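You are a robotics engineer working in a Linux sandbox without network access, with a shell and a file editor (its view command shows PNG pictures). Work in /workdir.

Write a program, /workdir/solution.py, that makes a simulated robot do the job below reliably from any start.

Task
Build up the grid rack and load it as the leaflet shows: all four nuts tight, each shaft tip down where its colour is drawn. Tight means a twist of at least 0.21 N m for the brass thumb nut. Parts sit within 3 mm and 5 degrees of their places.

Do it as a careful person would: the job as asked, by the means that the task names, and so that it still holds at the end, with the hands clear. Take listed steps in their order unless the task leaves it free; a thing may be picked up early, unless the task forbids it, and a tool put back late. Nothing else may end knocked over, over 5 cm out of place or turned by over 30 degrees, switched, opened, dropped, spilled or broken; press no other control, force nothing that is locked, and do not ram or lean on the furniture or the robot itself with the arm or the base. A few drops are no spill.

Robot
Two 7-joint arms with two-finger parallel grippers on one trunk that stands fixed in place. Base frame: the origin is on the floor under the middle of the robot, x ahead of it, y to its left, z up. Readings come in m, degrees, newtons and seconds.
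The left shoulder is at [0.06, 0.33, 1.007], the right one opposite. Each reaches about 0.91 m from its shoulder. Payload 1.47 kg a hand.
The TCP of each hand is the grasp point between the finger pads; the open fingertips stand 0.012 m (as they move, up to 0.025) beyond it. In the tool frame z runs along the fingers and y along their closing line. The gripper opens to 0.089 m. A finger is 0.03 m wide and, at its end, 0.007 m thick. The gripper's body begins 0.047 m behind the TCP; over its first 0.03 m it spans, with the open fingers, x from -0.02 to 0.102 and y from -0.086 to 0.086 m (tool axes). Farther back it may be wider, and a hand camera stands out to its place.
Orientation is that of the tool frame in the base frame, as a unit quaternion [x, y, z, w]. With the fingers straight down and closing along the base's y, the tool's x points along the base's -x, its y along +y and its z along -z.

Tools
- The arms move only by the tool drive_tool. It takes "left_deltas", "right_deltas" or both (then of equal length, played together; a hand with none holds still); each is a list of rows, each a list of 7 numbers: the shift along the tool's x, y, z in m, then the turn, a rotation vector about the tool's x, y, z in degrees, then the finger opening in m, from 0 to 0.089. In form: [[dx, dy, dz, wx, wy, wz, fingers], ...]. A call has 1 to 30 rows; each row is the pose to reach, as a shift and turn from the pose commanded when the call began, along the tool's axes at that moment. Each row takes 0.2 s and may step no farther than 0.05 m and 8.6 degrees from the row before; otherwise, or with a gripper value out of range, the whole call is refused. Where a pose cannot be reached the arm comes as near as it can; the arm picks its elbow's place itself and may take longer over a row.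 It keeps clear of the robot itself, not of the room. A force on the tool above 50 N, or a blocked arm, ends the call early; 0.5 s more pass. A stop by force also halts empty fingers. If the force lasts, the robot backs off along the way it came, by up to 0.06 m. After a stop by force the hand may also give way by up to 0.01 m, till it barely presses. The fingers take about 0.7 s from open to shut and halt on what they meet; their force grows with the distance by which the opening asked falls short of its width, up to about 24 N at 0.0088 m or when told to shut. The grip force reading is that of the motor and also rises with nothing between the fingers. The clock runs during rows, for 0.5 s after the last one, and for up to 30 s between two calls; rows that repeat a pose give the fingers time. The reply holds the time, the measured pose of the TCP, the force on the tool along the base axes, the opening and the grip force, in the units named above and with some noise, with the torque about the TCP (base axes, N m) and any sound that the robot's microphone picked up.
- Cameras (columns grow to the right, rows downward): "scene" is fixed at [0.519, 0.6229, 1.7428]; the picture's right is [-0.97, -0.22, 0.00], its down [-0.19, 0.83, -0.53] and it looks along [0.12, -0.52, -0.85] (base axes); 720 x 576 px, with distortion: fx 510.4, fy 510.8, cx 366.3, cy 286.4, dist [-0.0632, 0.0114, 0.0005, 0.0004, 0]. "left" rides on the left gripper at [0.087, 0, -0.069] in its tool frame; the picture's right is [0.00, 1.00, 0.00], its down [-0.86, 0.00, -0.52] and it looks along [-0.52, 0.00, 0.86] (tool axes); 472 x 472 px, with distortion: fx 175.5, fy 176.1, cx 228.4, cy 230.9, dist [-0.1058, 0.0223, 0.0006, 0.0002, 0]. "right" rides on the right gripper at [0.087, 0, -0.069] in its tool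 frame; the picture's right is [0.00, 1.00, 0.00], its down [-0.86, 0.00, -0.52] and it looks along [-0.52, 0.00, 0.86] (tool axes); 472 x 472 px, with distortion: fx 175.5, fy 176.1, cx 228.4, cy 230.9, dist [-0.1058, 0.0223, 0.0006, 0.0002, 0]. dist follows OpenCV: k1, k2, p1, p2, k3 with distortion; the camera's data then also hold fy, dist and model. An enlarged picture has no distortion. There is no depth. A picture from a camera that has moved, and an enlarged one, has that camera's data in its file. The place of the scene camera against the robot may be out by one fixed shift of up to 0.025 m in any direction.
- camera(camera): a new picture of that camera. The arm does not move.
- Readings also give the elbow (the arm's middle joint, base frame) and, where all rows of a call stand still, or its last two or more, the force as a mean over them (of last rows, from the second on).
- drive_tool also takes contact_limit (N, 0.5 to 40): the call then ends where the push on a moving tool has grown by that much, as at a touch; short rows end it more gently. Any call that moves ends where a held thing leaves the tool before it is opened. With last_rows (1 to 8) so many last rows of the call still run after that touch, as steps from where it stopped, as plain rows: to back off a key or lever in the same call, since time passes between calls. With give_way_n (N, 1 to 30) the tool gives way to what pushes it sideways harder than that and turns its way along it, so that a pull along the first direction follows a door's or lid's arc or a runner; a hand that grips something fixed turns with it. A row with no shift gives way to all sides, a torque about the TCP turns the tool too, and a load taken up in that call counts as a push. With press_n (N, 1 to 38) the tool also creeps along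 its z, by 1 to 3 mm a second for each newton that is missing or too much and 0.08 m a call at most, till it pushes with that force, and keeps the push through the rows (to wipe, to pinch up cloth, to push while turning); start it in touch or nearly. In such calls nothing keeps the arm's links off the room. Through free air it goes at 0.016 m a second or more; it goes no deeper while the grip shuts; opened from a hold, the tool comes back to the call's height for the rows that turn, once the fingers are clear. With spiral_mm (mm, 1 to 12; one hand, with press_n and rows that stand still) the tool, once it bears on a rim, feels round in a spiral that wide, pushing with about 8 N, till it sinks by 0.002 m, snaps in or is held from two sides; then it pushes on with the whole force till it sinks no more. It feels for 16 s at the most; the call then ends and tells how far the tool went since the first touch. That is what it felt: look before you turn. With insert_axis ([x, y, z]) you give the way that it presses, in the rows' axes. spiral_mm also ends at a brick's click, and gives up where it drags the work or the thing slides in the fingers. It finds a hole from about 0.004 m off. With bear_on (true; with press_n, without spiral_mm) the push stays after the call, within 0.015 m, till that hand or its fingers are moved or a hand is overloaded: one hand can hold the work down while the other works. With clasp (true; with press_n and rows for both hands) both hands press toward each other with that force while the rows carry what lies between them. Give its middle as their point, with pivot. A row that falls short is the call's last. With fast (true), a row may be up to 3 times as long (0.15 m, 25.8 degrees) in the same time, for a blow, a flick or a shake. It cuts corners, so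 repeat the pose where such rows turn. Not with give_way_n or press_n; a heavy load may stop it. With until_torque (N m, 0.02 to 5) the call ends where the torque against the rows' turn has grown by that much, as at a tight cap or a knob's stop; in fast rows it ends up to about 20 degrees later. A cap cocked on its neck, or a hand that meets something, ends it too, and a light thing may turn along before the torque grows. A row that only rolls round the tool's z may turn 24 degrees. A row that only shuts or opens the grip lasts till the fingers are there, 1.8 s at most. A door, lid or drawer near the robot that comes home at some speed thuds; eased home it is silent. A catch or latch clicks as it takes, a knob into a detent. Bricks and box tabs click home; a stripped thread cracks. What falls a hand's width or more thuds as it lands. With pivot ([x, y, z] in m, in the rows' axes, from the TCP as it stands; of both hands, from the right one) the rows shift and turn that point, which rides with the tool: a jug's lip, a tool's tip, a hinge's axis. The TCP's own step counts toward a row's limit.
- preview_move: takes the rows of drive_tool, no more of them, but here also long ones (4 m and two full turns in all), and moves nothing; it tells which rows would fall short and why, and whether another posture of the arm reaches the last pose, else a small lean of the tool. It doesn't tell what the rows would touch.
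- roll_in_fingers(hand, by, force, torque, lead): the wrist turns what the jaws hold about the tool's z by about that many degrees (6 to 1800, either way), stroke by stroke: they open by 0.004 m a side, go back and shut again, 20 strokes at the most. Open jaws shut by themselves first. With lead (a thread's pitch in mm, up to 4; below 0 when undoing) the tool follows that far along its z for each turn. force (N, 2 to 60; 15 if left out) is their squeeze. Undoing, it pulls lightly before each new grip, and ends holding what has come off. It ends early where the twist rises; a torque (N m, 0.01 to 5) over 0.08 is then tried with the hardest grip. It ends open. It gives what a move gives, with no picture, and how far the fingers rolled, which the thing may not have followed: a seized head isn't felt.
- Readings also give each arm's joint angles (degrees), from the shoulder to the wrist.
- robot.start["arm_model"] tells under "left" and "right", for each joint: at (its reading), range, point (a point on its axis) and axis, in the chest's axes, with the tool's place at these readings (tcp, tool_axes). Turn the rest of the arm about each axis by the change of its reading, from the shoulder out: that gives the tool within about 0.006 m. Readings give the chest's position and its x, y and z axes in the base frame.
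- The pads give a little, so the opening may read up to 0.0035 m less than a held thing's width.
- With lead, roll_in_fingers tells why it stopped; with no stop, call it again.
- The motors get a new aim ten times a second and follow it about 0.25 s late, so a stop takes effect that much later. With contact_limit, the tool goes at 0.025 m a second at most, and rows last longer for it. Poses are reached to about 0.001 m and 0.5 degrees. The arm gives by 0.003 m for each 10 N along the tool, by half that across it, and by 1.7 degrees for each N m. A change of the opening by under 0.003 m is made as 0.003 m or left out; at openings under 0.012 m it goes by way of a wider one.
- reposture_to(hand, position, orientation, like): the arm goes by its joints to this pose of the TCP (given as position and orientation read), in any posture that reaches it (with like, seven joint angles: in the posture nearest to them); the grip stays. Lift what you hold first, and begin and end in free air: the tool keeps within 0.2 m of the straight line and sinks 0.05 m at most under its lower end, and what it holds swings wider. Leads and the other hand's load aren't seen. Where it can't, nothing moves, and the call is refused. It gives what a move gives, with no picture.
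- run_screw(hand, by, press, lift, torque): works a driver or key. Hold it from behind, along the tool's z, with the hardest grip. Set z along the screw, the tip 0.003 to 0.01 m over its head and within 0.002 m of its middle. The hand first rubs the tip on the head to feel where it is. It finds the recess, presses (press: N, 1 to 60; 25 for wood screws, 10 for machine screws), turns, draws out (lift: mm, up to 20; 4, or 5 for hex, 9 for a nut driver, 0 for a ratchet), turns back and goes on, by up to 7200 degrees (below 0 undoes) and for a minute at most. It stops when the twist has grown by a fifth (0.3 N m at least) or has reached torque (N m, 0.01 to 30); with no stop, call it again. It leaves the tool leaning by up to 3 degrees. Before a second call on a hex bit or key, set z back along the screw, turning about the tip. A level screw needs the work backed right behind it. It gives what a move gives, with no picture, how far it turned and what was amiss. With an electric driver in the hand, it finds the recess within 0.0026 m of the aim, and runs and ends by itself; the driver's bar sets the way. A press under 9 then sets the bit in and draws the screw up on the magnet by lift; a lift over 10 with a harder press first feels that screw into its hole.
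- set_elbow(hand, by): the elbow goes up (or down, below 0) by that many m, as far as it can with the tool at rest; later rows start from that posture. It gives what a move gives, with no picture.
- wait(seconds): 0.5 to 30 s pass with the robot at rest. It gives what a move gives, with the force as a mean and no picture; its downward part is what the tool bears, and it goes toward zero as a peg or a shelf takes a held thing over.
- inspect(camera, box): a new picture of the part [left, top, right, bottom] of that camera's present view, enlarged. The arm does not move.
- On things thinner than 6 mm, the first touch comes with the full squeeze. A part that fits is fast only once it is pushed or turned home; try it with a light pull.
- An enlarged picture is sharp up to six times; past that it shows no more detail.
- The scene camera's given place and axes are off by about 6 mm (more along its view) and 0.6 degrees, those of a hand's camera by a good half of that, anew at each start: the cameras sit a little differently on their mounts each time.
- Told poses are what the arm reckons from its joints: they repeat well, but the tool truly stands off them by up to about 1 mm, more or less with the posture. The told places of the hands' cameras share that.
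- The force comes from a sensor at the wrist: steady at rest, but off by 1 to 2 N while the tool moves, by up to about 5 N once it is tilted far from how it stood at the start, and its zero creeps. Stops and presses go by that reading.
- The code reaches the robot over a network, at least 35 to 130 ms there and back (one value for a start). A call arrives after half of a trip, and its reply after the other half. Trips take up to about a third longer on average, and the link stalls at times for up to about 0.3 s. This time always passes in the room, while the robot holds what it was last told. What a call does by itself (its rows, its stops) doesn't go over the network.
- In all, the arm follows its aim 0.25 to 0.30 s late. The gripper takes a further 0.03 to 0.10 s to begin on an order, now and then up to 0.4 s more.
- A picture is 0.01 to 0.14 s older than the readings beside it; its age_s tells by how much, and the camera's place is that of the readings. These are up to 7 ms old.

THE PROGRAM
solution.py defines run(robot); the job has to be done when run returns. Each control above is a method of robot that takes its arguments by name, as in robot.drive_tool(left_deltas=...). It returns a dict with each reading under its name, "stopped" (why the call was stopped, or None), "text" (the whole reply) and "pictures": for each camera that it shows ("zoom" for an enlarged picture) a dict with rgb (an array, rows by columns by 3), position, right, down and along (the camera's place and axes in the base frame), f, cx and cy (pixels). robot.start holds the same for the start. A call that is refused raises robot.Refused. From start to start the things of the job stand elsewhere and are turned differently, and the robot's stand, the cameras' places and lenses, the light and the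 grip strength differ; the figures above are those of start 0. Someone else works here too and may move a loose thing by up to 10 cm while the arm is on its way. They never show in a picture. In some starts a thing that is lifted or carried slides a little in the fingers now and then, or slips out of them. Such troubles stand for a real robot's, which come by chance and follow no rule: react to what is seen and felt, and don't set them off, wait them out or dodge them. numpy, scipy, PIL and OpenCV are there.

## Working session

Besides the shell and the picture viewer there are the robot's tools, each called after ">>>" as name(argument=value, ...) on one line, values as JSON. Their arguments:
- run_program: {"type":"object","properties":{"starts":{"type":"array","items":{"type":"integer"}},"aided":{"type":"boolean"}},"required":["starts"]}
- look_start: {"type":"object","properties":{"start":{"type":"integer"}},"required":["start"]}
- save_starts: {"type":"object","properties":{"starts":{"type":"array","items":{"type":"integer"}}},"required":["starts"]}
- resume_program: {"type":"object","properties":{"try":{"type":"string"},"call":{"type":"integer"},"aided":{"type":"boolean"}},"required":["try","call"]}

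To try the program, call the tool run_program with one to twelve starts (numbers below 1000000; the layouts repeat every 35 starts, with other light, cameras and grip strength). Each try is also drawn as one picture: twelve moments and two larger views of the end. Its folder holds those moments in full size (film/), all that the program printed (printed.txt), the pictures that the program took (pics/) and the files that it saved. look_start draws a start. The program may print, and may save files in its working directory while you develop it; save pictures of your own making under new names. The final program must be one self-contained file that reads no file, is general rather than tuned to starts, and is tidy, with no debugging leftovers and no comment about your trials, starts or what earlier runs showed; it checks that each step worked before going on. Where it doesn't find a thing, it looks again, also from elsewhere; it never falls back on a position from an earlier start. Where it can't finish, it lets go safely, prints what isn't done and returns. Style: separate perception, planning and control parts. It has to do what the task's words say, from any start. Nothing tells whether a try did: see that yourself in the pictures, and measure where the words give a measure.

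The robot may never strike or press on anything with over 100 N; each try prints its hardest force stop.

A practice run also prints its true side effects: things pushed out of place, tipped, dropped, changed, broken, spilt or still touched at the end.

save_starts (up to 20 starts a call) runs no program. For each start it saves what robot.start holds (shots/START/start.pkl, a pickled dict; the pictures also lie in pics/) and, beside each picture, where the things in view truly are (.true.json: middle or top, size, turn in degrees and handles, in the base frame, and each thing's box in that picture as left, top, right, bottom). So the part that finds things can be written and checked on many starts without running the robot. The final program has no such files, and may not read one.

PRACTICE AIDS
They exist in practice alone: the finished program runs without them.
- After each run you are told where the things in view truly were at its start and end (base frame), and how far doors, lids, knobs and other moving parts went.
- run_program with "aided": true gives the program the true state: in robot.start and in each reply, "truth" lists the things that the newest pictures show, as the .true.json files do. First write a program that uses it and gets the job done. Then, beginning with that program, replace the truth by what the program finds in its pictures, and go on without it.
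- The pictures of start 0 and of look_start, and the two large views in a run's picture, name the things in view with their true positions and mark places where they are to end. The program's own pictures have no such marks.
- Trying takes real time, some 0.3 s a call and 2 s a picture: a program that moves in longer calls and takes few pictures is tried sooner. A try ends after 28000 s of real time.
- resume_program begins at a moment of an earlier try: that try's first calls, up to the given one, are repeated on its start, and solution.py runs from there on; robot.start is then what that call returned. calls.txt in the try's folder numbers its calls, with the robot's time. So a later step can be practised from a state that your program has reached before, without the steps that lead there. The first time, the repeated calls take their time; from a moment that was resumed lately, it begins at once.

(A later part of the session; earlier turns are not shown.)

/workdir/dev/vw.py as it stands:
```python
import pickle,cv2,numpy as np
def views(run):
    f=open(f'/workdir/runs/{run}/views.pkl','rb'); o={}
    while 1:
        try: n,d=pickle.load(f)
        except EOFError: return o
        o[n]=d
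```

```bash
cd /workdir; sed -n 420,730p src/e_job.py
```

```text
class Job(Handler):
    """The leaflet's steps. A place is the middle of a built-in part's top face, in the rack's frame."""

    def install(self, kind, place, fit):
        """Fits a part of a kind, unless one has got to the place by itself, and checks that it sits there."""
        if not self.holder():
            if self.arrived(kind, place):
                return
            self.seek_lost()
            if self.arrived(kind, place):
                return
        fit(kind, place)
        if not self.arrived(kind, place):
            raise Failure(f"the {kind.name} does not sit in its place")

    def arrived(self, kind, place):
        """Whether a part that was let go or lost near a place sits there; it then counts as built in."""
        bench, goal = self.bench, self.bench.at(*place)
        for parts in (bench.lost, bench.loose):
            for part in parts:
                if part.kind == kind and np.linalg.norm((part.pose.p - goal)[:2]) < 0.04 and part.pose.p[2] > goal[2] - 0.02:
                    pose = self.deck_pose(goal) if kind == PLATE else self.seated_pose(kind, place)
                    if pose is not None:
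                        parts.remove(part)
                        bench.built.append(Part(kind, pose))
                        return True
        return False

    def seated_pose(self, kind, place):
        """The frame of the round part at a place, or None; a nut may still stand high on its thread."""
        side = min(SIDES, key=lambda side: np.linalg.norm(self.hands[side].pose.p - self.bench.at(*place)))
        hand, goal = self.use(side), self.bench.at(*place)
        if np.linalg.norm((hand.pose.p - goal)[:2]) > 0.03 or not 0.01 < hand.pose.p[2] - goal[2] < 0.07:
            hand.travel([tool_at(goal + UP * 0.05, hand.model.bearing(goal), 50)], HEAD_OPENING)
        play = 0.006 if kind == NUT else 0.0
        top = self.top_near(side, kind, goal + UP * play, 0.006, 0.012, plugged=True)
        if top is None or np.linalg.norm((top - goal)[:2]) > 0.005 or abs(top[2] - goal[2] - play) > 0.007 + play:
            return None
        return upright(top, 0.0)

    def deck_pose(self, goal):
        """The frame of the grid plate if it lies on the spacers, else None."""
        hand, deck = self.use("left"), Pose(goal, self.bench.rack.R)
        hand.travel([tool_at(goal + UP * (HEAD_LENGTH + 0.03), hand.model.bearing(goal), 50)], HEAD_OPENING)
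        found = fit_plate(self.eyes["left"].zoom(goal, 0.17), [deck])
        if found is None or np.linalg.norm(found.p - goal) > 0.007 or angle_between(found.R, deck.R) > 2.5:
            return None
        return upright(np.append(found.p[:2], goal[2]), heading(found.R[:, 0]))

    def free_nuts(self):
        """Moves the nuts that the finished rack would shut in."""
        for _ in range(2 * TRIES):
            self.seek_lost()
            finished = self.bench.finished()
            shut_in = [nut for nut in self.bench.loose if nut.kind == NUT and nut.pose.p[0] > finished.rack.p[0]
                       and grip_space(self.models, nut, finished) < 0.004]
            if not shut_in:
                return
            self.rearrange(shut_in[0])

    def slip_on(self, hand, place, step, depth, limit):
        """Feels the held part's bore onto the stud at a place; gives the tool's pose right over the stud."""
        yaw = facing(hand.pose)
        over = standing(hand.held.pose, self.stud_top(hand.side, place[:2]) + UP * (hand.held.kind.length + 0.005), yaw)
        hand.glide(shifted(over, UP * 0.008), step=0.012)
        return hand.feel_in(over, search_pattern(yaw, step, 2)[:13], depth, 0.004, limit)

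    def fit_spacer(self, kind, place):
        def stations(model, held):
            return stud_stations(model, held, self.bench.at(*place[:2], STUD_HEIGHT), SPACER_LENGTH, STUD_HEIGHT + 0.004)

        hand = self.holder()
        if hand is None:
            spacer = min(self.stock(SPACER), key=lambda part: (self.on_peg(part), part.pose.p[1]))
            hand = self.fetch(spacer, SPACER_HOLDS, lambda grip: stations(self.hands[grip.side].model, grip.held))
        self.present(hand, functools.partial(stations, hand.model))
        over = self.slip_on(hand, place, 0.002, 0.014, 4.0)
        seat = shifted(over, -UP * (STUD_HEIGHT + 0.005))
        if not any(hand.feel_to(seat, limit, 0.005) < 0.01 for limit in (7.0, 12.0)):
            hand.float_to(over, shifted(over, UP * 0.012), step=0.01)
            raise Failure("the spacer did not slide down the stud")
        hand.let_go(SPACER_OPENING, UP * 0.06)

    def on_peg(self, spacer):
        return spacer.lean < 1 and abs(spacer.pose.p[2] - self.bench.table - SPACER_STAND_HEIGHT - SPACER_LENGTH) < 0.002

    def fit_plate(self, kind, place):
        bench = self.bench
        hand = self.use("left")

        def stations(held):
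            over = plate_over_studs(bench.rack, plate_pitch(hand.model, held, bench.rack))
            return [compose(plate, inverse(held)) for plate in (shifted(over, bench.rack.R @ (-0.02, 0.05, 0.022)), over)]

        if hand.held is None:
            plate = self.stock(PLATE)[0]
            grip = fitting_grip(hand.model, plate, bench)
            if grip is None:
                self.restore_plate(plate)
                raise Failure("the grid plate had to be moved first")
            self.pick(plate, grip, [grip.approach, grip.pose, shifted(grip.pose, UP * 0.17), *stations(grip.held)])
        self.measure_held_plate(hand)
        hand.carry(*stations(hand.held.pose))
        shift = np.mean([self.stud_top("left", corner) - bench.at(*corner, STUD_HEIGHT) for corner in CORNERS if corner[1] < 0], axis=0)
        self.measure_held_plate(hand)
        hand.glide(shifted(stations(hand.held.pose)[1], shift + UP * 0.004), step=0.012)
        self.measure_held_plate(hand)
        pitch = plate_pitch(hand.model, hand.held.pose, bench.rack)
        try:
            over = hand.feel_in(shifted(stations(hand.held.pose)[1], shift), search_pattern(0.0, 0.0015, 2),
                                0.013 + pitch * 0.0026, 0.003, 4.0)
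        except Failure:
            if hand.held:  # The plate may have swung and be on two studs: levelling it takes it off them.
                self.measure_held_plate(hand)
                hand.float_to(shifted(stations(hand.held.pose)[1], shift + UP * 0.004), step=0.002, angle=1.0)
            raise
        seat = Pose(np.append(compose(over, hand.held.pose).p[:2], bench.at(*place)[2] - 0.002), bench.rack.R)
        hand.move(compose(seat, inverse(hand.held.pose)), step=0.002, angle=1.0, contact_limit=8.0)
        hand.let_go(PLATE_OPENING, -hand.pose.R[:, 2] * 0.05)

    def measure_held_plate(self, hand):
        """Finds the grid plate in a hand, where it may have swung about the closing line."""
        load, tool = hand.load.pose, hand.pose
        swings = sorted(range(-42, 43, 7), key=abs)
        plate = fit_plate(self.eyes[hand.side].view(), [turned(load, load.p, tool.R[:, 1], swing) for swing in swings])
        if plate is None:
            raise Failure("the grid plate is not seen in the hand")
        hand.hold(PLATE, plate)

    def start_nut(self, kind, place):
        def stations(model, held):
            return stud_stations(model, held, self.bench.at(*place[:2], STUD_HEIGHT), NUT_HEIGHT, 0.012)

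        hand = self.holder()
        if hand is None:
            nut = min(self.stock(NUT), key=lambda nut: (nut.lean < 15 and grip_space(self.models, nut, self.bench) < 0.004,
                                                        -nut.pose.p[1] * np.sign(place[1])))
            hand = self.fetch(nut, NUT_HOLDS if nut.lean < 15 else None, lambda grip: stations(self.hands[grip.side].model, grip.held))
        self.present(hand, functools.partial(stations, hand.model))
        self.slip_on(hand, place, 0.0012, 0.013, 3.0)
        hand.let_go(NUT_OPENING, UP * HOVER)

    def tighten(self, place):
        """Tightens the nut at a place, and looks whether it has come down onto the grid plate."""
        hand, top = self.use("left" if place[1] > 0 else "right"), self.bench.at(*place)
        stroke = turning_stroke(hand.model, self.bench.at(*place[:2], DECK_HEIGHT + NUT_PAD_HEIGHT), self.bench)
        hand.travel(stroke.way(), NUT_OPENING)
        stroke = stroke._replace(foot=np.append(self.stud_top(hand.side, place[:2])[:2], stroke.foot[2]))
        if not Spanner(hand, stroke).tighten():
            raise Failure("the nut did not get tight")
        for swing in (0, stroke.half / 2, -stroke.half / 2):
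            hand.settle(stroke.pose(swing, HOVER), 0.002)
            seen = self.top_near(hand.side, NUT, top, 0.004, 0.012, plugged=True)
            if seen is not None and seen[2] < top[2] + 0.007:
                return
        raise Failure("the nut is not seen down on the grid plate")

    def top_from_above(self, kind, guess):
        """An upright part's top as the left camera sees it, always from the same place relative to it; or None."""
        hand = self.use("left")
        grip = standing(head_hold(hand.model, guess), guess, hand.model.bearing(guess))
        view = within_reach(hand.model, shifted(grip, UP * 0.045))
        if np.linalg.norm(hand.pose.p - view.p) > 0.004:
            hand.travel([view], HEAD_OPENING)
        return self.top_near("left", kind, guess, 0.008, 0.008, plugged=True)

    def gauge(self):
        """Finds where the shafts' caps are to be from the four nuts, so that the camera's own errors cancel."""
        self.use("left")
        offsets = []
        for corner in CORNERS:
            guess = self.bench.at(*corner, DECK_HEIGHT + NUT_HEIGHT)
            top = self.top_from_above(NUT, guess)
            if top is None or np.linalg.norm((top - guess)[:2]) > 0.006:
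                raise Failure("a nut is not seen on its stud")
            offsets.append((top - guess) * [1, 1, 0])
        slopes = np.linalg.lstsq(np.insert(CORNERS, 2, 1, axis=1), np.array(offsets), rcond=None)[0]
        self.seats = {cell: self.bench.at(*cell, DECK_HEIGHT + HEAD_LENGTH) + [*cell, 1] @ slopes for cell in CELLS}

    def load_shaft(self, kind, place):
        """The right hand takes a lying shaft by its body and stands it up; the left takes it by its head."""
        left, right = self.hands["left"], self.hands["right"]
        seat = self.seats[place[:2]]
        wanted = head_hold(left.model, seat)

        def stations(held):
            seated = standing(held, seat, left.model.bearing(seat))
            return [shifted(seated, UP * (SHAFT_LENGTH - HEAD_LENGTH + 0.012)), seated]

        if self.holder() is None:
            shaft = min(self.stock(kind), key=lambda part: (self.in_tray(part), -part.pose.p[1]))
            if shaft.lean < 30:
                self.fetch(shaft, HEAD_HOLDS, lambda grip: stations(grip.held), ["left"])
            else:
                self.fetch(shaft, BODY_HOLDS, lambda grip: [shifted(grip.pose, UP * 0.1), handover(
                    right.model, left.model, grip.held, wanted, self.bench.without(shaft))], ["right"])
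        if right.held:
            self.pass_shaft(wanted, stations(wanted))
        right.travel([side_post(right.model, self.bench)])
        self.bench.rack = self.racks["left"]
        self.present(left, stations)
        self.centre_shaft(kind, seat, self.insert_shaft(*stations(left.held.pose)))

    def in_tray(self, shaft):
        return abs(shaft.lean - 90) < 1 and abs(shaft.pose.p[2] - self.bench.rack.p[2]) < 0.002

    def pass_shaft(self, wanted, onward):
        left, right, bench = self.hands["left"], self.hands["right"], self.bench
        kind = right.held.kind
        self.present(right, lambda held: [handover(right.model, left.model, held, wanted, bench)])
        right.settle(standing(right.held.pose, right.load.pose.p, facing(right.pose)), 0.001)
        taken = standing(wanted, right.load.pose.p, facing(right.pose) - HANDOVER_ANGLE)
        bench.rack = self.racks["left"]
        bench.fixtures["giver"] = [*part_solids(right.load), slab(right.pose, (0.11, 0.07), -0.3, -0.04)]
        try:
            left.travel([shifted(taken, UP * 0.05), taken, *onward], HEAD_OPENING)
        finally:
            del bench.fixtures["giver"]
        cap = right.load.pose.p
        for rise, within in ((0.025, 0.02), (0.0, 0.008), (0.0, 0.008)):
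            cap = self.top_near("left", kind, cap, within, within)
            if cap is None:
                raise Failure("the shaft's cap is not seen")
            goal = shifted(taken, cap - compose(taken, wanted).p + UP * rise)
            if np.linalg.norm(left.pose.p - goal.p) > 0.0015 and left.feel_to(goal, step=0.005) > 0.004:
                left.float_to(shifted(goal, UP * 0.05), step=0.01)
                raise Failure("the fingers did not get down beside the shaft's head")
        if not left.shut_on(2 * HEAD_RADIUS):
            left.fingers(HEAD_OPENING)
            raise Failure("the fingers missed the shaft's head")
        right.held = None
        left.hold(kind, upright(cap, 0.0))
        right.fingers(0.06)
        right.glide(withdrawn(right.pose, 0.12))

    def insert_shaft(self, over, seated):
        """Lowers the shaft into its cell, tip, hexagon and shoulder in turn; gives the pose in which it was let go."""
        hand, yaw = self.hands["left"], facing(over)
        try:
            hand.feel_in(over, [level(yaw) * far for far in (0.0, 0.008, -0.008, 0.016, -0.016)], 0.066, 0.005, 4.0)
            hand.float_to(shifted(over, -UP * 0.066), step=0.005)
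            near = shifted(seated, UP * 0.02)
            if hand.feel_to(near, step=0.005) > 0.003:
                raise Failure("the shaft's body caught in its cell")
            hand.feel_in(near, search_pattern(yaw, 0.002, 2)[:11], 0.023, 0.008, 5.0)
        except Failure:
            if hand.held:
                hand.float_to(Pose(np.append(hand.aim.p[:2], over.p[2]), hand.aim.R), step=0.01)
            raise
        release = hand.pose
        hand.let_go(HEAD_OPENING, UP * 0.045)
        return release

    def centre_shaft(self, kind, seat, release):
        """Shifts a shaft that hangs in its cell to the cell's middle, taking it again where it was let go."""
        hand = self.hands["left"]
        for _ in range(4):
            cap = self.top_from_above(kind, seat)
            if cap is None or abs(cap[2] - seat[2]) > 0.006 or np.linalg.norm((cap - seat)[:2]) < 0.0012:
                return
            hand.glide(shifted(release, UP * 0.035), step=0.015)
            if hand.feel_to(release, step=0.005) < 0.003 and hand.shut_on(2 * HEAD_RADIUS):
                forward = level(facing(release))
                release = shifted(release, (seat - cap) * [1, 1, 0] + forward * (forward @ (hand.pose.p - release.p)))
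                hand.float_to(shifted(hand.pose, UP * 0.003))
                hand.settle(shifted(release, UP * 0.002), 0.0005)
                hand.move(release, rest=1)
                release = Pose(np.append(hand.pose.p[:2], release.p[2]), release.R)
            hand.fingers(HEAD_OPENING)
            hand.float_to(shifted(release, UP * 0.045), step=0.015)

    def load_cell(self, index):
        self.install(SHAFTS[self.colours[index]], (*CELLS[index], DECK_HEIGHT + HEAD_LENGTH), self.load_shaft)

    def review(self):
        """Looks once more at each shaft's cap on the finished rack."""
        self.look("left", self.bench.at(0, 0, DECK_HEIGHT + HEAD_LENGTH), 0.15, distance=0.22)
        for colour, seat in zip(self.colours, self.seats.values()):
            cap = self.top_near("left", SHAFTS[colour], seat, 0.008, 0.0)
            if cap is None or np.linalg.norm(cap - seat) > 0.007:
                raise Failure(f"a {colour} shaft is no longer seen in its place")

    def steps(self):
        """The leaflet's steps in their order, each as what it does, a method and its arguments."""
        yield "find the parts and read the leaflet", self.survey, ()
        yield "move the nuts out from behind the rack", self.free_nuts, ()
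        for number, corner in enumerate(CORNERS, 1):
            yield f"fit spacer {number}", self.install, (SPACER, (*corner, SPACER_LENGTH), self.fit_spacer)
        yield "fit the grid plate", self.install, (PLATE, (0, 0, DECK_HEIGHT), self.fit_plate)
        for number, corner in enumerate(CORNERS, 1):
            place = (*corner, DECK_HEIGHT + NUT_HEIGHT)
            yield f"start nut {number}", self.install, (NUT, place, self.start_nut)
            yield f"tighten nut {number}", self.tighten, (place,)
        yield "measure the rack by its nuts", self.gauge, ()
        for index in range(len(CELLS)):
            yield f"load shaft {index + 1}", self.load_cell, (index,)
        yield "check the finished rack", self.review, ()

    def work(self):
        steps = self.steps()
        for name, step, arguments in steps:
            try:
                self.persist(step, *arguments)
            except Failure as failure:
                print(f"Stopped, as {failure}. Not done:", ", ".join([name, *(later[0] for later in steps)]))
        self.stand_clear()


def run(robot):
    Job(robot).work()
```

```bash
cd /workdir; cat src/d_control.py
```

```text
# ---------------------------------------------------------------------------
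# Control
# ---------------------------------------------------------------------------
class Link:
    """The robot together with its newest readings."""

    def __init__(self, robot):
        self.robot = robot
        self.readings = dict(robot.start)

    def call(self, control, **arguments):
        try:
            reply = getattr(self.robot, control)(**arguments)
        except self.robot.Refused as refusal:
            raise Failure(f"{control} was refused: {refusal}") from refusal
        self.readings.update(reply)
        return reply


class Hand:
    """One arm with its gripper. held is the part in its fingers, in the tool frame."""

    def __init__(self, link, side, bench):
        self.link, self.side, self.bench = link, side, bench
        self.model = ArmModel(link.robot.start, side)
        self.aim, self.grip = self.pose, FULL_OPENING
        self.held = None

    def reading(self, name):
        return np.array(self.link.readings[f"{self.side}_{name}"], float)

    @property
    def pose(self):
        return Pose(self.reading("position"), Rotation.from_quat(self.reading("orientation")).as_matrix())

    @property
    def joints(self):
        return self.reading("joint angles")

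    @property
    def opening(self):
        return float(self.reading("opening"))

    @property
    def load(self):
        """The held part in the base frame."""
        return Part(self.held.kind, compose(self.pose, self.held.pose))

    def spheres(self):
        spheres = [finger_spheres(self.opening), hand_spheres(self.opening)]
        return np.vstack(spheres + [part_spheres(self.held)] if self.held else spheres)

    def hold(self, kind, pose):
        """Notes where the part in the fingers is now."""
        self.held = Part(kind, compose(inverse(self.pose), pose))

    def part_from_load(self):
        """From now on the load has to be seen again before it counts as anywhere."""
        self.bench.lost.append(self.load)
        self.held = None

    def drive(self, steps, **options):
        """Plays (pose, opening) steps, 30 a call. Gives the reason of an early end, or None."""
        for first in range(0, len(steps), 30):
            poses, openings = zip(*steps[first:first + 30])
            rows = []
            for pose, opening in zip(poses, openings):
                local = compose(inverse(self.aim), pose)
                rows.append([*local.p.tolist(), *Rotation.from_matrix(local.R).as_rotvec(degrees=True).tolist(), opening])
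            stopped = self.link.call("drive_tool", **{f"{self.side}_deltas": rows}, **options)["stopped"]
            self.grip = openings[-1]
            self.aim = nearest_on([self.aim, *poses], self.pose) if stopped else poses[-1]
            if self.held and (self.opening < 0.006 or "left the tool" in (stopped or "")):
                self.aim = self.pose
                self.part_from_load()
                raise Failure(f"the {self.bench.lost[-1].kind.name} slipped out of the fingers")
            if stopped:
                return stopped
        return None

    def move(self, *poses, step=0.035, angle=7.0, rest=0, **options):
        """Goes through the poses in straight lines, and stays at the last for some rows."""
        way = along([self.aim, *poses], step, angle) + [poses[-1]] * rest
        return self.drive([(pose, self.grip) for pose in way], **options)

    def float_to(self, *poses, **options):
        """A move that ends at rest in free air, where the measured pose is the one to count on from."""
        stopped = self.move(*poses, rest=3, **options)
        self.aim = self.pose
        return stopped

    def glide(self, *poses, **options):
        """A move through free air, which has to arrive."""
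        stopped = self.float_to(*poses, **options)
        for _ in range(2):
            if not stopped and np.linalg.norm(self.pose.p - poses[-1].p) > 0.003:
                stopped = self.float_to(poses[-1], step=0.012)
        if stopped or np.linalg.norm(self.pose.p - poses[-1].p) > 0.006:
            raise Failure(f"the {self.side} hand did not get where it was sent ({stopped or 'out of reach'})")

    def settle(self, pose, within=0.0006):
        """Goes to a pose nearby and takes out what is left of the miss."""
        for _ in range(3):
            if np.linalg.norm(self.pose.p - pose.p) < within and angle_between(self.pose.R, pose.R) < 0.4:
                break
            self.float_to(pose, step=0.012)

    def fingers(self, opening):
        self.drive([(self.aim, opening)])

    def feel_to(self, goal, limit=5.0, step=0.004):
        """Goes toward a pose till something bears against it, not just jolts it; gives the distance that was left."""
        free = self.reading("ft_force")
        for _ in range(3):
            if not self.move(goal, step=step, contact_limit=limit) or np.linalg.norm(self.reading("ft_force") - free) > 0.35 * limit:
                break
        return np.linalg.norm(self.pose.p - goal.p)

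    def feel_in(self, above, shifts, depth, slack, limit):
        """Lowers the load from a pose, with one shift after another, till it goes in; gives that pose."""
        free = self.reading("ft_force")
        for shift in shifts:
            start = shifted(above, shift)
            self.settle(start)
            if np.linalg.norm(self.reading("ft_force") - free) > 7.0:
                break
            if self.feel_to(shifted(start, -UP * depth), limit, 0.002) < slack:
                return start
            self.float_to(start, step=0.005)
        raise Failure(f"the {self.held.kind.name} did not go in")

    def wipe(self, shift, force):
        """Goes along a level shift while it presses down."""
        down = (-UP @ self.aim.R).tolist()
        self.drive([(self.aim, self.grip)] * 4 + [(pose, self.grip) for pose in between(self.aim, shifted(self.aim, shift), 0.0025, 5.0)],
                   press_n=force, insert_axis=down, contact_limit=2 * force)
        self.aim = self.pose

    def shut_on(self, width):
        """Shuts the fingers; whether they met a part of this width."""
        self.fingers(0.0)
        return width - 0.006 < self.opening < width + 0.003

    def let_go(self, opening, clear):
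        """Opens the fingers and moves them away by the shift clear."""
        self.part_from_load()
        self.fingers(opening)
        self.float_to(within_reach(self.model, shifted(self.pose, clear)), step=0.015)

    def pace(self, way, **usual):
        """How to go along a way: the empty hand feels its way where it passes close by anything."""
        if not self.held and gaps(stacked([way[0], *along(way, 0.01, 3.0)]), self.spheres(), self.bench.solids()).min() < 0.006:
            return {"step": 0.008, "contact_limit": 12.0}
        return usual

    def rise_to(self, height, **options):
        way = rising(self.model, self.pose, height, escape(self.model, self.pose, self.spheres(), self.bench))
        return self.float_to(*way, **self.pace(way, **options))

    def set_opening(self, opening):
        """Brings the empty fingers to an opening, once they have risen so far that they meet nothing."""
        swept = np.vstack([spheres(width) for width in np.linspace(opening, self.opening, 6) for spheres in (finger_spheres, hand_spheres)])
        way = rising(self.model, self.pose, self.bench.table + 0.3, escape(self.model, self.pose, self.spheres(), self.bench))
        free = (gaps(stacked(way), swept, self.bench.solids()) > 0.008).argmax()
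        if free and self.float_to(*way[1:free + 1], **self.pace(way[:free + 1], step=0.012)):
            raise Failure(f"the {self.side} hand is held back")
        self.fingers(opening)

    def reposture(self, pose, joints):
        """Swings the arm by its joints into a posture; False if that way is not free."""
        swing = np.linspace(self.joints, joints, 20)
        if clearance(*self.model.all_spheres(swing, self.spheres()), self.bench.solids()).min() < 0.02:
            return False
        try:
            self.link.call("reposture_to", hand=self.side, position=pose.p.tolist(),
                           orientation=Rotation.from_matrix(pose.R).as_quat().tolist(), like=joints.tolist())
        except Failure:
            return False
        self.aim = self.pose
        return True

    def travel(self, way, opening=None):
        """Goes round all obstacles to the first pose of a way, in a posture that suits the whole way."""
        if opening is not None and abs(opening - self.grip) > 0.001:
            self.set_opening(opening)
        model, bench, spheres = self.model, self.bench, self.spheres()
        pace = {"step": 0.02, "angle": 5.0} if self.held else {}
        route = clear_route(model, self.joints, self.pose, way[0], spheres, bench)
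        strain = model.strain(self.joints[None], route + way[1:], bench.solids())[0]
        if strain > (80 if self.held else 5):
            gate = rising(model, way[0], bench.table + 0.34, escape(model, way[0], spheres, bench))[-1]
            joints, eased = model.best_posture([gate, *way], bench.solids(), self.joints)
            if eased < strain - 2:
                self.rise_to(gate.p[2], **pace)
                if not self.reposture(gate, joints):
                    self.float_to(*clear_route(model, self.joints, self.pose, gate, spheres, bench), **pace)
                    self.reposture(gate, joints)
                route = clear_route(model, self.joints, self.pose, way[0], spheres, bench)
        self.glide(*route[1:], **self.pace(route, **pace))

    def carry(self, *way):
        """Brings the load to the first pose of a way, low over the table where it stays upright and the arm allows that."""
        load = self.held.pose.R[:, 2]
        if self.held.kind != PLATE and (self.pose.R @ load) @ (way[0].R @ load) > 0.9:
            route, solids = low_route(self.model, self.pose, way[0], self.held.kind, self.spheres(), self.bench), self.bench.solids()
            if (squeeze(route, self.spheres(), solids) < 0.003
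                    and self.model.strain(self.joints[None], [*route, *way[1:]], solids)[0] < 80):
                return self.glide(*route[1:], step=0.016, angle=5.0)
        return self.travel(list(way))


# Twists in N m: a nut that has met the plate, what the leaflet asks for, and that with a good margin.
SEATED, TIGHT, FIRM = 0.13, 0.21, 0.32


def shows(twists, level):
    """Whether more than one reading lies above a level."""
    return sum(twist > level for twist in twists) >= 2


class Spanner:
    """A hand over a thumb nut, which it turns stroke by stroke while it reads the twist."""

    def __init__(self, hand, stroke):
        self.hand, self.stroke, self.half = hand, stroke, stroke.half
        self.idle = [self.idle_torque(swing) for swing in (-self.half, self.half)]

    def torque(self):
        hand = self.hand
        return (hand.reading("ft_torque") + np.cross(hand.pose.p - self.stroke.foot, hand.reading("ft_force")))[2]

    def idle_torque(self, swing):
        """What the torque about the stud reads at this swing while the tool touches nothing."""
        self.hand.glide(self.stroke.pose(swing, HOVER))
        readings = []
        for _ in range(4):
            self.hand.link.call("wait", seconds=0.5)
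            readings.append(self.torque())
        return np.mean(readings)

    def twist(self):
        return self.torque() - np.interp(self.stroke.swing(self.hand.pose), (-self.half, self.half), self.idle)

    def sweep(self, end, opening, angle=8):
        start = self.stroke.swing(self.hand.aim)
        return [(self.stroke.pose(swing), opening) for swing in np.linspace(start, end, int(abs(end - start) / angle) + 2)[1:]]

    def regrip(self):
        hand = self.hand
        hand.drive([(hand.aim, NUT_OPENING), *self.sweep(self.half, NUT_OPENING), (self.stroke.pose(self.half), 0.0)])

    def spin(self):
        """Makes one stroke; whether the nut resisted."""
        self.regrip()
        return bool(self.hand.drive(self.sweep(-self.half, 0.0), until_torque=TIGHT)) or self.twist() > SEATED

    def inch(self):
        """Makes one stroke in small steps, and gives the twist after each."""
        self.regrip()
        for swing in np.arange(self.half - 4, -self.half, -4):
            self.hand.drive([(self.stroke.pose(swing), 0.0)])
            yield self.twist()

    def nip(self):
        """Makes brisk strokes. The pads slip, but take the nut a little farther than in a slow pull."""
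        for _ in range(int(np.ceil(140 / self.half))):
            self.regrip()
            self.hand.drive(self.sweep(-self.half, 0.0, 24), fast=True)

    def run_home(self):
        """Runs the nut down and pulls it up; whether it took the twist that counts as tight."""
        seated, twists = False, []
        for _ in range(int(5 * 360 / self.half)):
            if not seated:
                seated, twists = self.spin(), []
                continue
            for twist in self.inch():
                twists.append(twist)
                if shows(twists, FIRM):
                    return True
            seated = max(twists[-10:]) > SEATED
            if seated and sum(twist > SEATED for twist in twists) >= (12 if shows(twists, TIGHT) else 60):
                self.nip()
                return shows(twists, TIGHT)
        return False

    def tighten(self):
        """Goes down beside the nut, runs it home and comes away again; whether it is tight."""
        hand, stroke = self.hand, self.stroke
        hand.glide(stroke.pose(0, HOVER))
        hand.settle(stroke.pose(0, HOVER), 0.001)
        if hand.feel_to(stroke.pose(0), 4.0) > 0.0025:
            raise Failure("the fingers did not get down beside the nut")
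        tight = self.run_home()
        hand.drive([(hand.aim, NUT_OPENING), *self.sweep(0.0, NUT_OPENING)])
        hand.glide(stroke.pose(0, HOVER))
        return tight


class Eye:
    """A camera, on a hand or fixed in the room."""

    def __init__(self, link, name, hands):
        self.link, self.name, self.hands = link, name, hands
        self.mount, self.cast = np.zeros(6), 1.0
        self.first = link.robot.start["pictures"][name]
        self.place = compose(inverse(self.carrier()), View(self.first).told)

    def carrier(self):
        return self.hands[self.name].pose if self.name in self.hands else upright([0, 0, 0], 0)

    def blockers(self):
        """Spheres of both arms, but for those of this camera's own housing."""
        parts = [hand.model.link_spheres(hand.joints[None]) for hand in self.hands.values()]
        spheres = [np.column_stack([centres[0], radii]) for centres, radii in parts]
        for hand in self.hands.values():
            own = np.vstack([finger_spheres(hand.opening), hand_spheres(hand.opening)])
            spheres.append(np.column_stack([placed(hand.pose, own), own[:, 3]]))
        spheres = np.vstack(spheres)
        lens = compose(self.carrier(), self.place).p
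        return spheres[np.linalg.norm(spheres[:, :3] - lens, axis=1) > spheres[:, 3] + 0.005]

    def developed(self, picture):
        """The view in a new picture, which also tells where the hand has got to since its last reading."""
        if self.name in self.hands:
            self.link.readings[f"{self.name}_position"] = np.array(picture["position"]) - self.carrier().R @ self.place.p
        return View(picture, self.mount, self.cast, self.blockers())

    def view(self):
        return self.developed(self.link.call("camera", camera=self.name)["pictures"][self.name])

    def zoom(self, centre, radius):
        """An enlarged picture of a ball of this radius."""
        whole = View(self.first)
        whole.pose = nudged(compose(self.carrier(), self.place), self.mount)
        outline = ring(radius, count=12)[:, :3] @ whole.pose.R.T + centre
        pixels = np.clip(whole.project(outline), 0, whole.size)
        side = np.clip(np.ptp(pixels, axis=0).max(), whole.size.min() / 8, whole.size.min())
        corner = np.clip((pixels.min(0) + pixels.max(0) - side) / 2, 0, whole.size - side)
        box = [int(value) for value in (*corner, *(corner + side))]
        return self.developed(self.link.call("inspect", camera=self.name, box=box)["pictures"]["zoom"])
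```

```bash
cd /workdir; cat dev/t40.py; cat dev/y.py; cat dev/mock.py
```

```text
exec(open('/workdir/dev/tk.py').read()); exec(open('/workdir/dev/vw.py').read())
import re
s=open('/workdir/dev/acc.py').read(); exec(s[s.index('T={'):s.index('CELLS=')])
def mk(d):
    v=View.__new__(View); v.__dict__.update(d); v.rgb=cv2.imdecode(d['rgb'],1).astype(np.float32); v.told=Pose(*v.told); v.pose=Pose(*v.pose); return v
def near_rim(view,cap,depth,spread=65):
    rim=ring(SHAFT_CAP[2],z=-depth,count=120)
    return rim[rim[:,:3]@unit((view.pose.p-cap)*[1,1,0])>SHAFT_CAP[2]*np.cos(np.radians(spread))]
res={}
for l in os.popen('python /workdir/dev/acc.py'):
    m=re.match(r'(\d+) (\d) .* res +(\S+) +(\S+)',l)
    if m: res[int(m[1]),int(m[2])]=np.array([float(m[3]),float(m[4])])
out=[]
for st_ in T:
    V=views(f'038_start{st_}'); ks=sorted(V)[-6:]
    for k,(n,col) in enumerate(zip(ks,'red blue blue red blue red'.split())):
        v=mk(V[n]); seat=V[n]['args'][0]; cap=find_top(v,SHAFTS[col],seat,.008,0.0); o=v.only(col)
        to=v.pose.p-cap; sl=np.degrees(np.arctan2(np.hypot(*to[:2]),to[2])); u=unit(to*[1,1,0])
        if sl<12: continue
        f=[fit([o],near_rim(v,cap,d),upright(cap,0),(.004,.004,0,0,0,0),.002) for d in(SHAFT_CAP[1],SHAFT_BAND[1])]
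        d=(f[1][0].p-f[0][0].p)*1e3*90/31.7; r=np.append(res[st_,k],0); w=np.cross(UP,u)
        out.append((st_,k,sl,d@u,d@w,r@u,r@w,f[0][1],f[1][1],(f[0][0].p-cap)@u*1e3))
for o in sorted(out,key=lambda o:o[1]): print('%d %d sl%.0f est %5.1f %5.1f  res %5.1f %5.1f q %.2f %.2f cap %.2f'%o)
import traceback
def fmt(x):
    if isinstance(x,Part): return '%s%s ax%s'%(x.kind.name[:5],(x.middle*1e3).round(1).tolist(),x.pose.R[:,2].round(3).tolist())
    if isinstance(x,Kind): return x.name
    if isinstance(x,Grip): return 'G(%s %s sp%.1f m%.1f)'%(x.side,fmt(x.pose),x.space*1e3,x.merit)
    if isinstance(x,Pose): return 'P(%s z%s)'%((x.p*1e3).round(1).tolist(),x.R[:,2].round(3).tolist())
    if isinstance(x,np.ndarray): return str((x*1e3).round(1).tolist()) if x.size<=3 else 'arr'
    if isinstance(x,(list,tuple)): return '['+' '.join(fmt(y) for y in x[:6])+']'
    if isinstance(x,(float,np.floating)): return '%.4g'%x
    if isinstance(x,(str,int,type(None),np.bool_)): return str(x)
    return type(x).__name__
DEPTH=[0]
def spy(owner,name,top=False,args=True):
    g=globals(); f=g[name] if owner is None else getattr(owner,name)
    def w(*a,**k):
        if top: dbg('==',name,fmt([x for x in a[1:] if not isinstance(x,list)]))
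        DEPTH[0]+=owner is None; t0=time.process_time()
        try: r=f(*a,**k)
        except Failure as e:
            if top and not getattr(e,'told',0): dbg('!!',name,e); e.told=1
            raise
        except Exception as e:
            if not getattr(e,'told',0): dbg('!! BUG',traceback.format_exc()); print('BUG',JOB.link.robot.n,name,repr(e)); e.told=1
            raise
        finally: DEPTH[0]-=owner is None
        if DEPTH[0]==0 and not top: dbg('>>',name,fmt([x for x in a if isinstance(x,(Pose,Part,Kind)) or (isinstance(x,np.ndarray) and x.size==3)]) if args else '','->',fmt(r).replace(', ',','),'%.1fs'%(time.process_time()-t0))
        return r
    if owner is None: g[name]=w
    else: setattr(owner,name,w)
def eyed(name):
    f=getattr(Eye,name)
    def w(s,*a):
        v=f(s,*a); n=s.link.robot.n; T=s.link.readings.get('truth') or []
        d=dict(v.__dict__,rgb=cv2.imencode('.png',v.rgb.clip(0,255).astype(np.uint8))[1],told=tuple(v.told),pose=tuple(v.pose),tool=tuple(s.carrier()),truth=T,args=a,rack=tuple(JOB.bench.rack))
        with open('views.pkl','ab') as o: pickle.dump((n,d),o)
        if a and a[1]<.12:
            for t in T:
                if np.linalg.norm(np.array(t['centre'])[:2]-a[0][:2])<.025: dbg('   T',t['name'][-9:],t['centre'],'yaw',t['yaw'],'tilt',t['tilt'],t['foot_top_z'])
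        return v
    setattr(Eye,name,w)
def snap(n):
    b=JOB.bench; P=lambda L:[(p.kind.name,tuple(p.pose)) for p in L]
    with open('bench.pkl','ab') as o: pickle.dump((n,dict(rack=tuple(b.rack),loose=P(b.loose),built=P(b.built),lost=P(b.lost),fix={k:[(tuple(s.frame),s.half) for s in v] for k,v in b.fixtures.items()},joints={s:h.joints for s,h in JOB.hands.items()})),o)
def tweak(): pass
def run(robot):
    global JOB
    for n in 'locate find_top refit measure find_held find_swung find_end_on fit_plate find_plate find_spacers find_nuts find_shafts calibrate turning_stroke plate_pitch leaflet_frame handover'.split(): spy(None,n,args=n in('locate','find_top','refit'))
    for n in 'survey install free_nuts drag present restore_plate pick rearrange put_down unload seek tighten pass_shaft insert_shaft centre_shaft review'.split(): spy(Job,n,True)
    for n in 'arrived examine workable'.split(): spy(Job,n,args=False)
    eyed('zoom'); eyed('view')
    for n in 'install','rearrange','seek':
        def mk(f):
            def w(*a): snap(JOB.link.robot.n); return f(*a)
            return w
        setattr(Job,n,mk(getattr(Job,n)))
    import builtins; globals()['print']=lambda *a,**k: builtins.print(*a,**k) if 'file' in k else builtins.print(' '.join(map(str,a))[:400 if 'Traceback' in str(a) or 'line' in str(a) else 70])
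    import os; dbg('cwd',os.getcwd()); tweak()
    JOB=Job(Log(robot))
    try: JOB.work(); print('end',len(JOB.bench.built))
    except Exception: print(traceback.format_exc()[-400:]); dbg(traceback.format_exc())
_in=Spanner.inch
def _inch(s):
    o=[]
    try:
        for t in _in(s): o.append(round(t*100)); yield t
    finally: dbg('TW',s.half,s.stroke.tilt,np.round(s.idle,2),o)
Spanner.inch=_inch
_ni=Spanner.nip
def _nip(s): dbg('NIP'); _ni(s)
Spanner.nip=_nip
# kinematic stand-in for the robot: checks planning on true layouts
exec(open('/workdir/dev/tk.py').read())
exec(''.join(open(f).read() for f in sorted(glob.glob('/workdir/src/[d-f]_*.py'))))
import sys
class Mock:
    class Refused(Exception): pass
    def __init__(s,n):
        s.start=pickle.load(open(f'/workdir/shots/{n%20}/start.pkl','rb')); s.m={k:ArmModel(s.start,k) for k in SIDES}
        s.q={k:np.array(s.start[k+'_joint angles'],float) for k in SIDES}; s.w={k:.089 for k in SIDES}; s.t=0; s.worst=[]; s.rep=0; s.width=.028
    def pose(s,k): t,R,_,_=s.m[k].forward(s.q[k][None]); return Pose(t[0],R[0])
    def reply(s,stopped=None):
        r={'stopped':stopped}
        for k in SIDES: p=s.pose(k); r.update({k+'_position':p.p,k+'_orientation':Rotation.from_matrix(p.R).as_quat(),k+'_joint angles':s.q[k],k+'_opening':s.w[k],k+'_grasp_force':25,k+'_ft_force':np.zeros(3),k+'_ft_torque':UP*.3*(s.w[k]<.03)})
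        return r
    def check(s,k,Q,tag):
        h=J.hands[k]; sol=J.bench.solids(); sol=[x for x in sol if not any(x is y for y in J.bench.fixtures.get('giver',[]))]
        sp=np.vstack([hand_spheres(s.w[k])]+([finger_spheres(s.w[k])] if tag!='feel' else []))
        c,r=s.m[k].all_spheres(np.array(Q),sp); g=clearance(c,r,sol)
        o=SIDES[1-SIDES.index(k)]; c2,r2=s.m[o].all_spheres(s.q[o][None],np.vstack([hand_spheres(s.w[o]),finger_spheres(s.w[o])]))
        g2=(np.linalg.norm(c[:,:,None]-c2[0],axis=3)-r[:,None]-r2).min()
        if (g.min()<min(.004,g[0]-.001,g[-1]-.001) or g.min()<-.0015*('shaft' in STEP[0]) or g2<.004): print('   CLOSE',STEP[0],k,tag,'gap %.0f (%.0f..%.0f) other %.0f'%(g.min()*1e3,g[0]*1e3,g[-1]*1e3,g2*1e3),s.pose(k).p.round(3))
        if np.abs(np.array(Q)[:,[2,4]]).max()>125 and STEP[0] not in s.worst: s.worst.append(STEP[0])
    def drive_tool(s,left_deltas=None,right_deltas=None,**o):
        k='left' if left_deltas else 'right'; rows=left_deltas or right_deltas; p0=s.pose(k); Q=[s.q[k]]; last=np.zeros(6); assert len(rows)<=30
        for r in rows:
            assert np.linalg.norm(r[:3]-last[:3])<.05 and angle_between(*Rotation.from_rotvec([r[3:6],last[3:]],degrees=True).as_matrix())<(25.8 if o.get('fast') else 8.6),(r,last)
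            s.t+=max(.2,np.linalg.norm(r[:3]-last[:3])/.025 if 'contact_limit' in o else 0); last=np.array(r[:6])
            q,miss=s.m[k].solve(nudged(p0,np.array([*r[:3],*np.radians(r[3:6])])),s.q[k][None],8); s.q[k]=q[0]; Q.append(q[0])
        s.w[k]=rows[-1][6] or (s.width if s.w[k]>.03 or J.hands[k].held else s.w[k]); s.t+=.6
        s.check(k,Q,'feel' if o else 'move')
        if 'until_torque' in o: 
            return s.reply('torque')
        return s.reply()
    def wait(s,seconds): return s.reply()
    def reposture_to(s,hand,position,orientation,like):
        s.check(hand,np.linspace(s.q[hand],like,20),'swing'); s.q[hand]=np.array(like); s.t+=5; s.rep+=1; return s.reply()
class V:
    def zoom(s,*a): return None
    def view(s): return None
STEP=['']
def refit(v,p): return p
def find_top(v,k,g,*a): return g.copy()
def locate(v,o,g,*a): return g.copy()
def fit_plate(v,g): return g[0]
def find_held(v,p,t,r): return p
def find_swung(v,p,t): return p
def find_end_on(v,p,w): return p
def main(n,tweak=None):
    global J
    R=Mock(n); J=Job(R); J.link.readings.update(R.reply()); J.eyes={k:V() for k in J.eyes}
    for h in J.hands.values(): h.aim=h.pose
    J.bench.__dict__.update(true_bench(n).__dict__); J.colours='red blue blue red blue red'.split(); J.racks={k:J.bench.rack for k in SIDES}
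    def seek(kind,near):
        if not J.bench.lost: return False
        p=J.bench.lost[-1]; J.look(J.side_of(near),near,.1)
        for sw,sl in ((50,25),(-50,25),(0,5),(50,35),(-50,35)): J.look(J.side_of(near),np.append(near[:2],.78),.1,sw,sl)
        q=shifted(p.pose,DRAG.pop()) if DRAG else shifted(p.pose,UP*.004)
        print('   found',kind.name,(q.p-J.bench.rack.p).round(3),'lean',round(p.lean)); J.bench.loose.insert(0,Part(kind,pointing(q.p,q.R[:,2]))); return True
    J.seek=seek; DRAG=[]
    J_b=J.bearable
    def bear(d):
        r=J_b(d)
        if r: DRAG.append(d.shift); print("   drag",d.side,d.opening,d.shift.round(3),round(d.merit,4))
        return r
    J.bearable=bear
    so=Hand.shut_on
    def shut(h,w): R.width=w; h.fingers(0.0); R.w[h.side]=w; J.link.readings.update(R.reply()); return True
    Hand.shut_on=shut
    if tweak: tweak(J)
    t0=time.time(); print('start',n,J.bench.rack.p); sides=''
    pk=J.pick
    def pick(p,g,w):
        nonlocal sides; sides+=g.side[0]; return pk(p,g,w)
    J.pick=pick
    for k,(name,step,args) in enumerate(J.steps()):
        STEP[0]=name.replace(' ','_')
        if k==0: continue
        if 'tighten' in name:
            pl=args[0]; sd='left' if pl[1]>0 else 'right'
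            print('   stroke',turning_stroke(J.hands[sd].model,J.bench.at(*pl[:2],DECK_HEIGHT+.003),J.bench)[2:])
        def st(*a):
            try: return step(*a)
            except Failure as e: print('   !',STEP[0],e); raise
        try: J.persist(st,*args)
        except Failure as e: print('   GAVE UP'); break
    print('   done t=%.0f repostures %d flipped %s picks %s cpu %.0f'%(R.t,R.rep,R.worst,sides,time.time()-t0))
if __name__=='__main__':
    for n in map(int,sys.argv[1:]): main(n)
```

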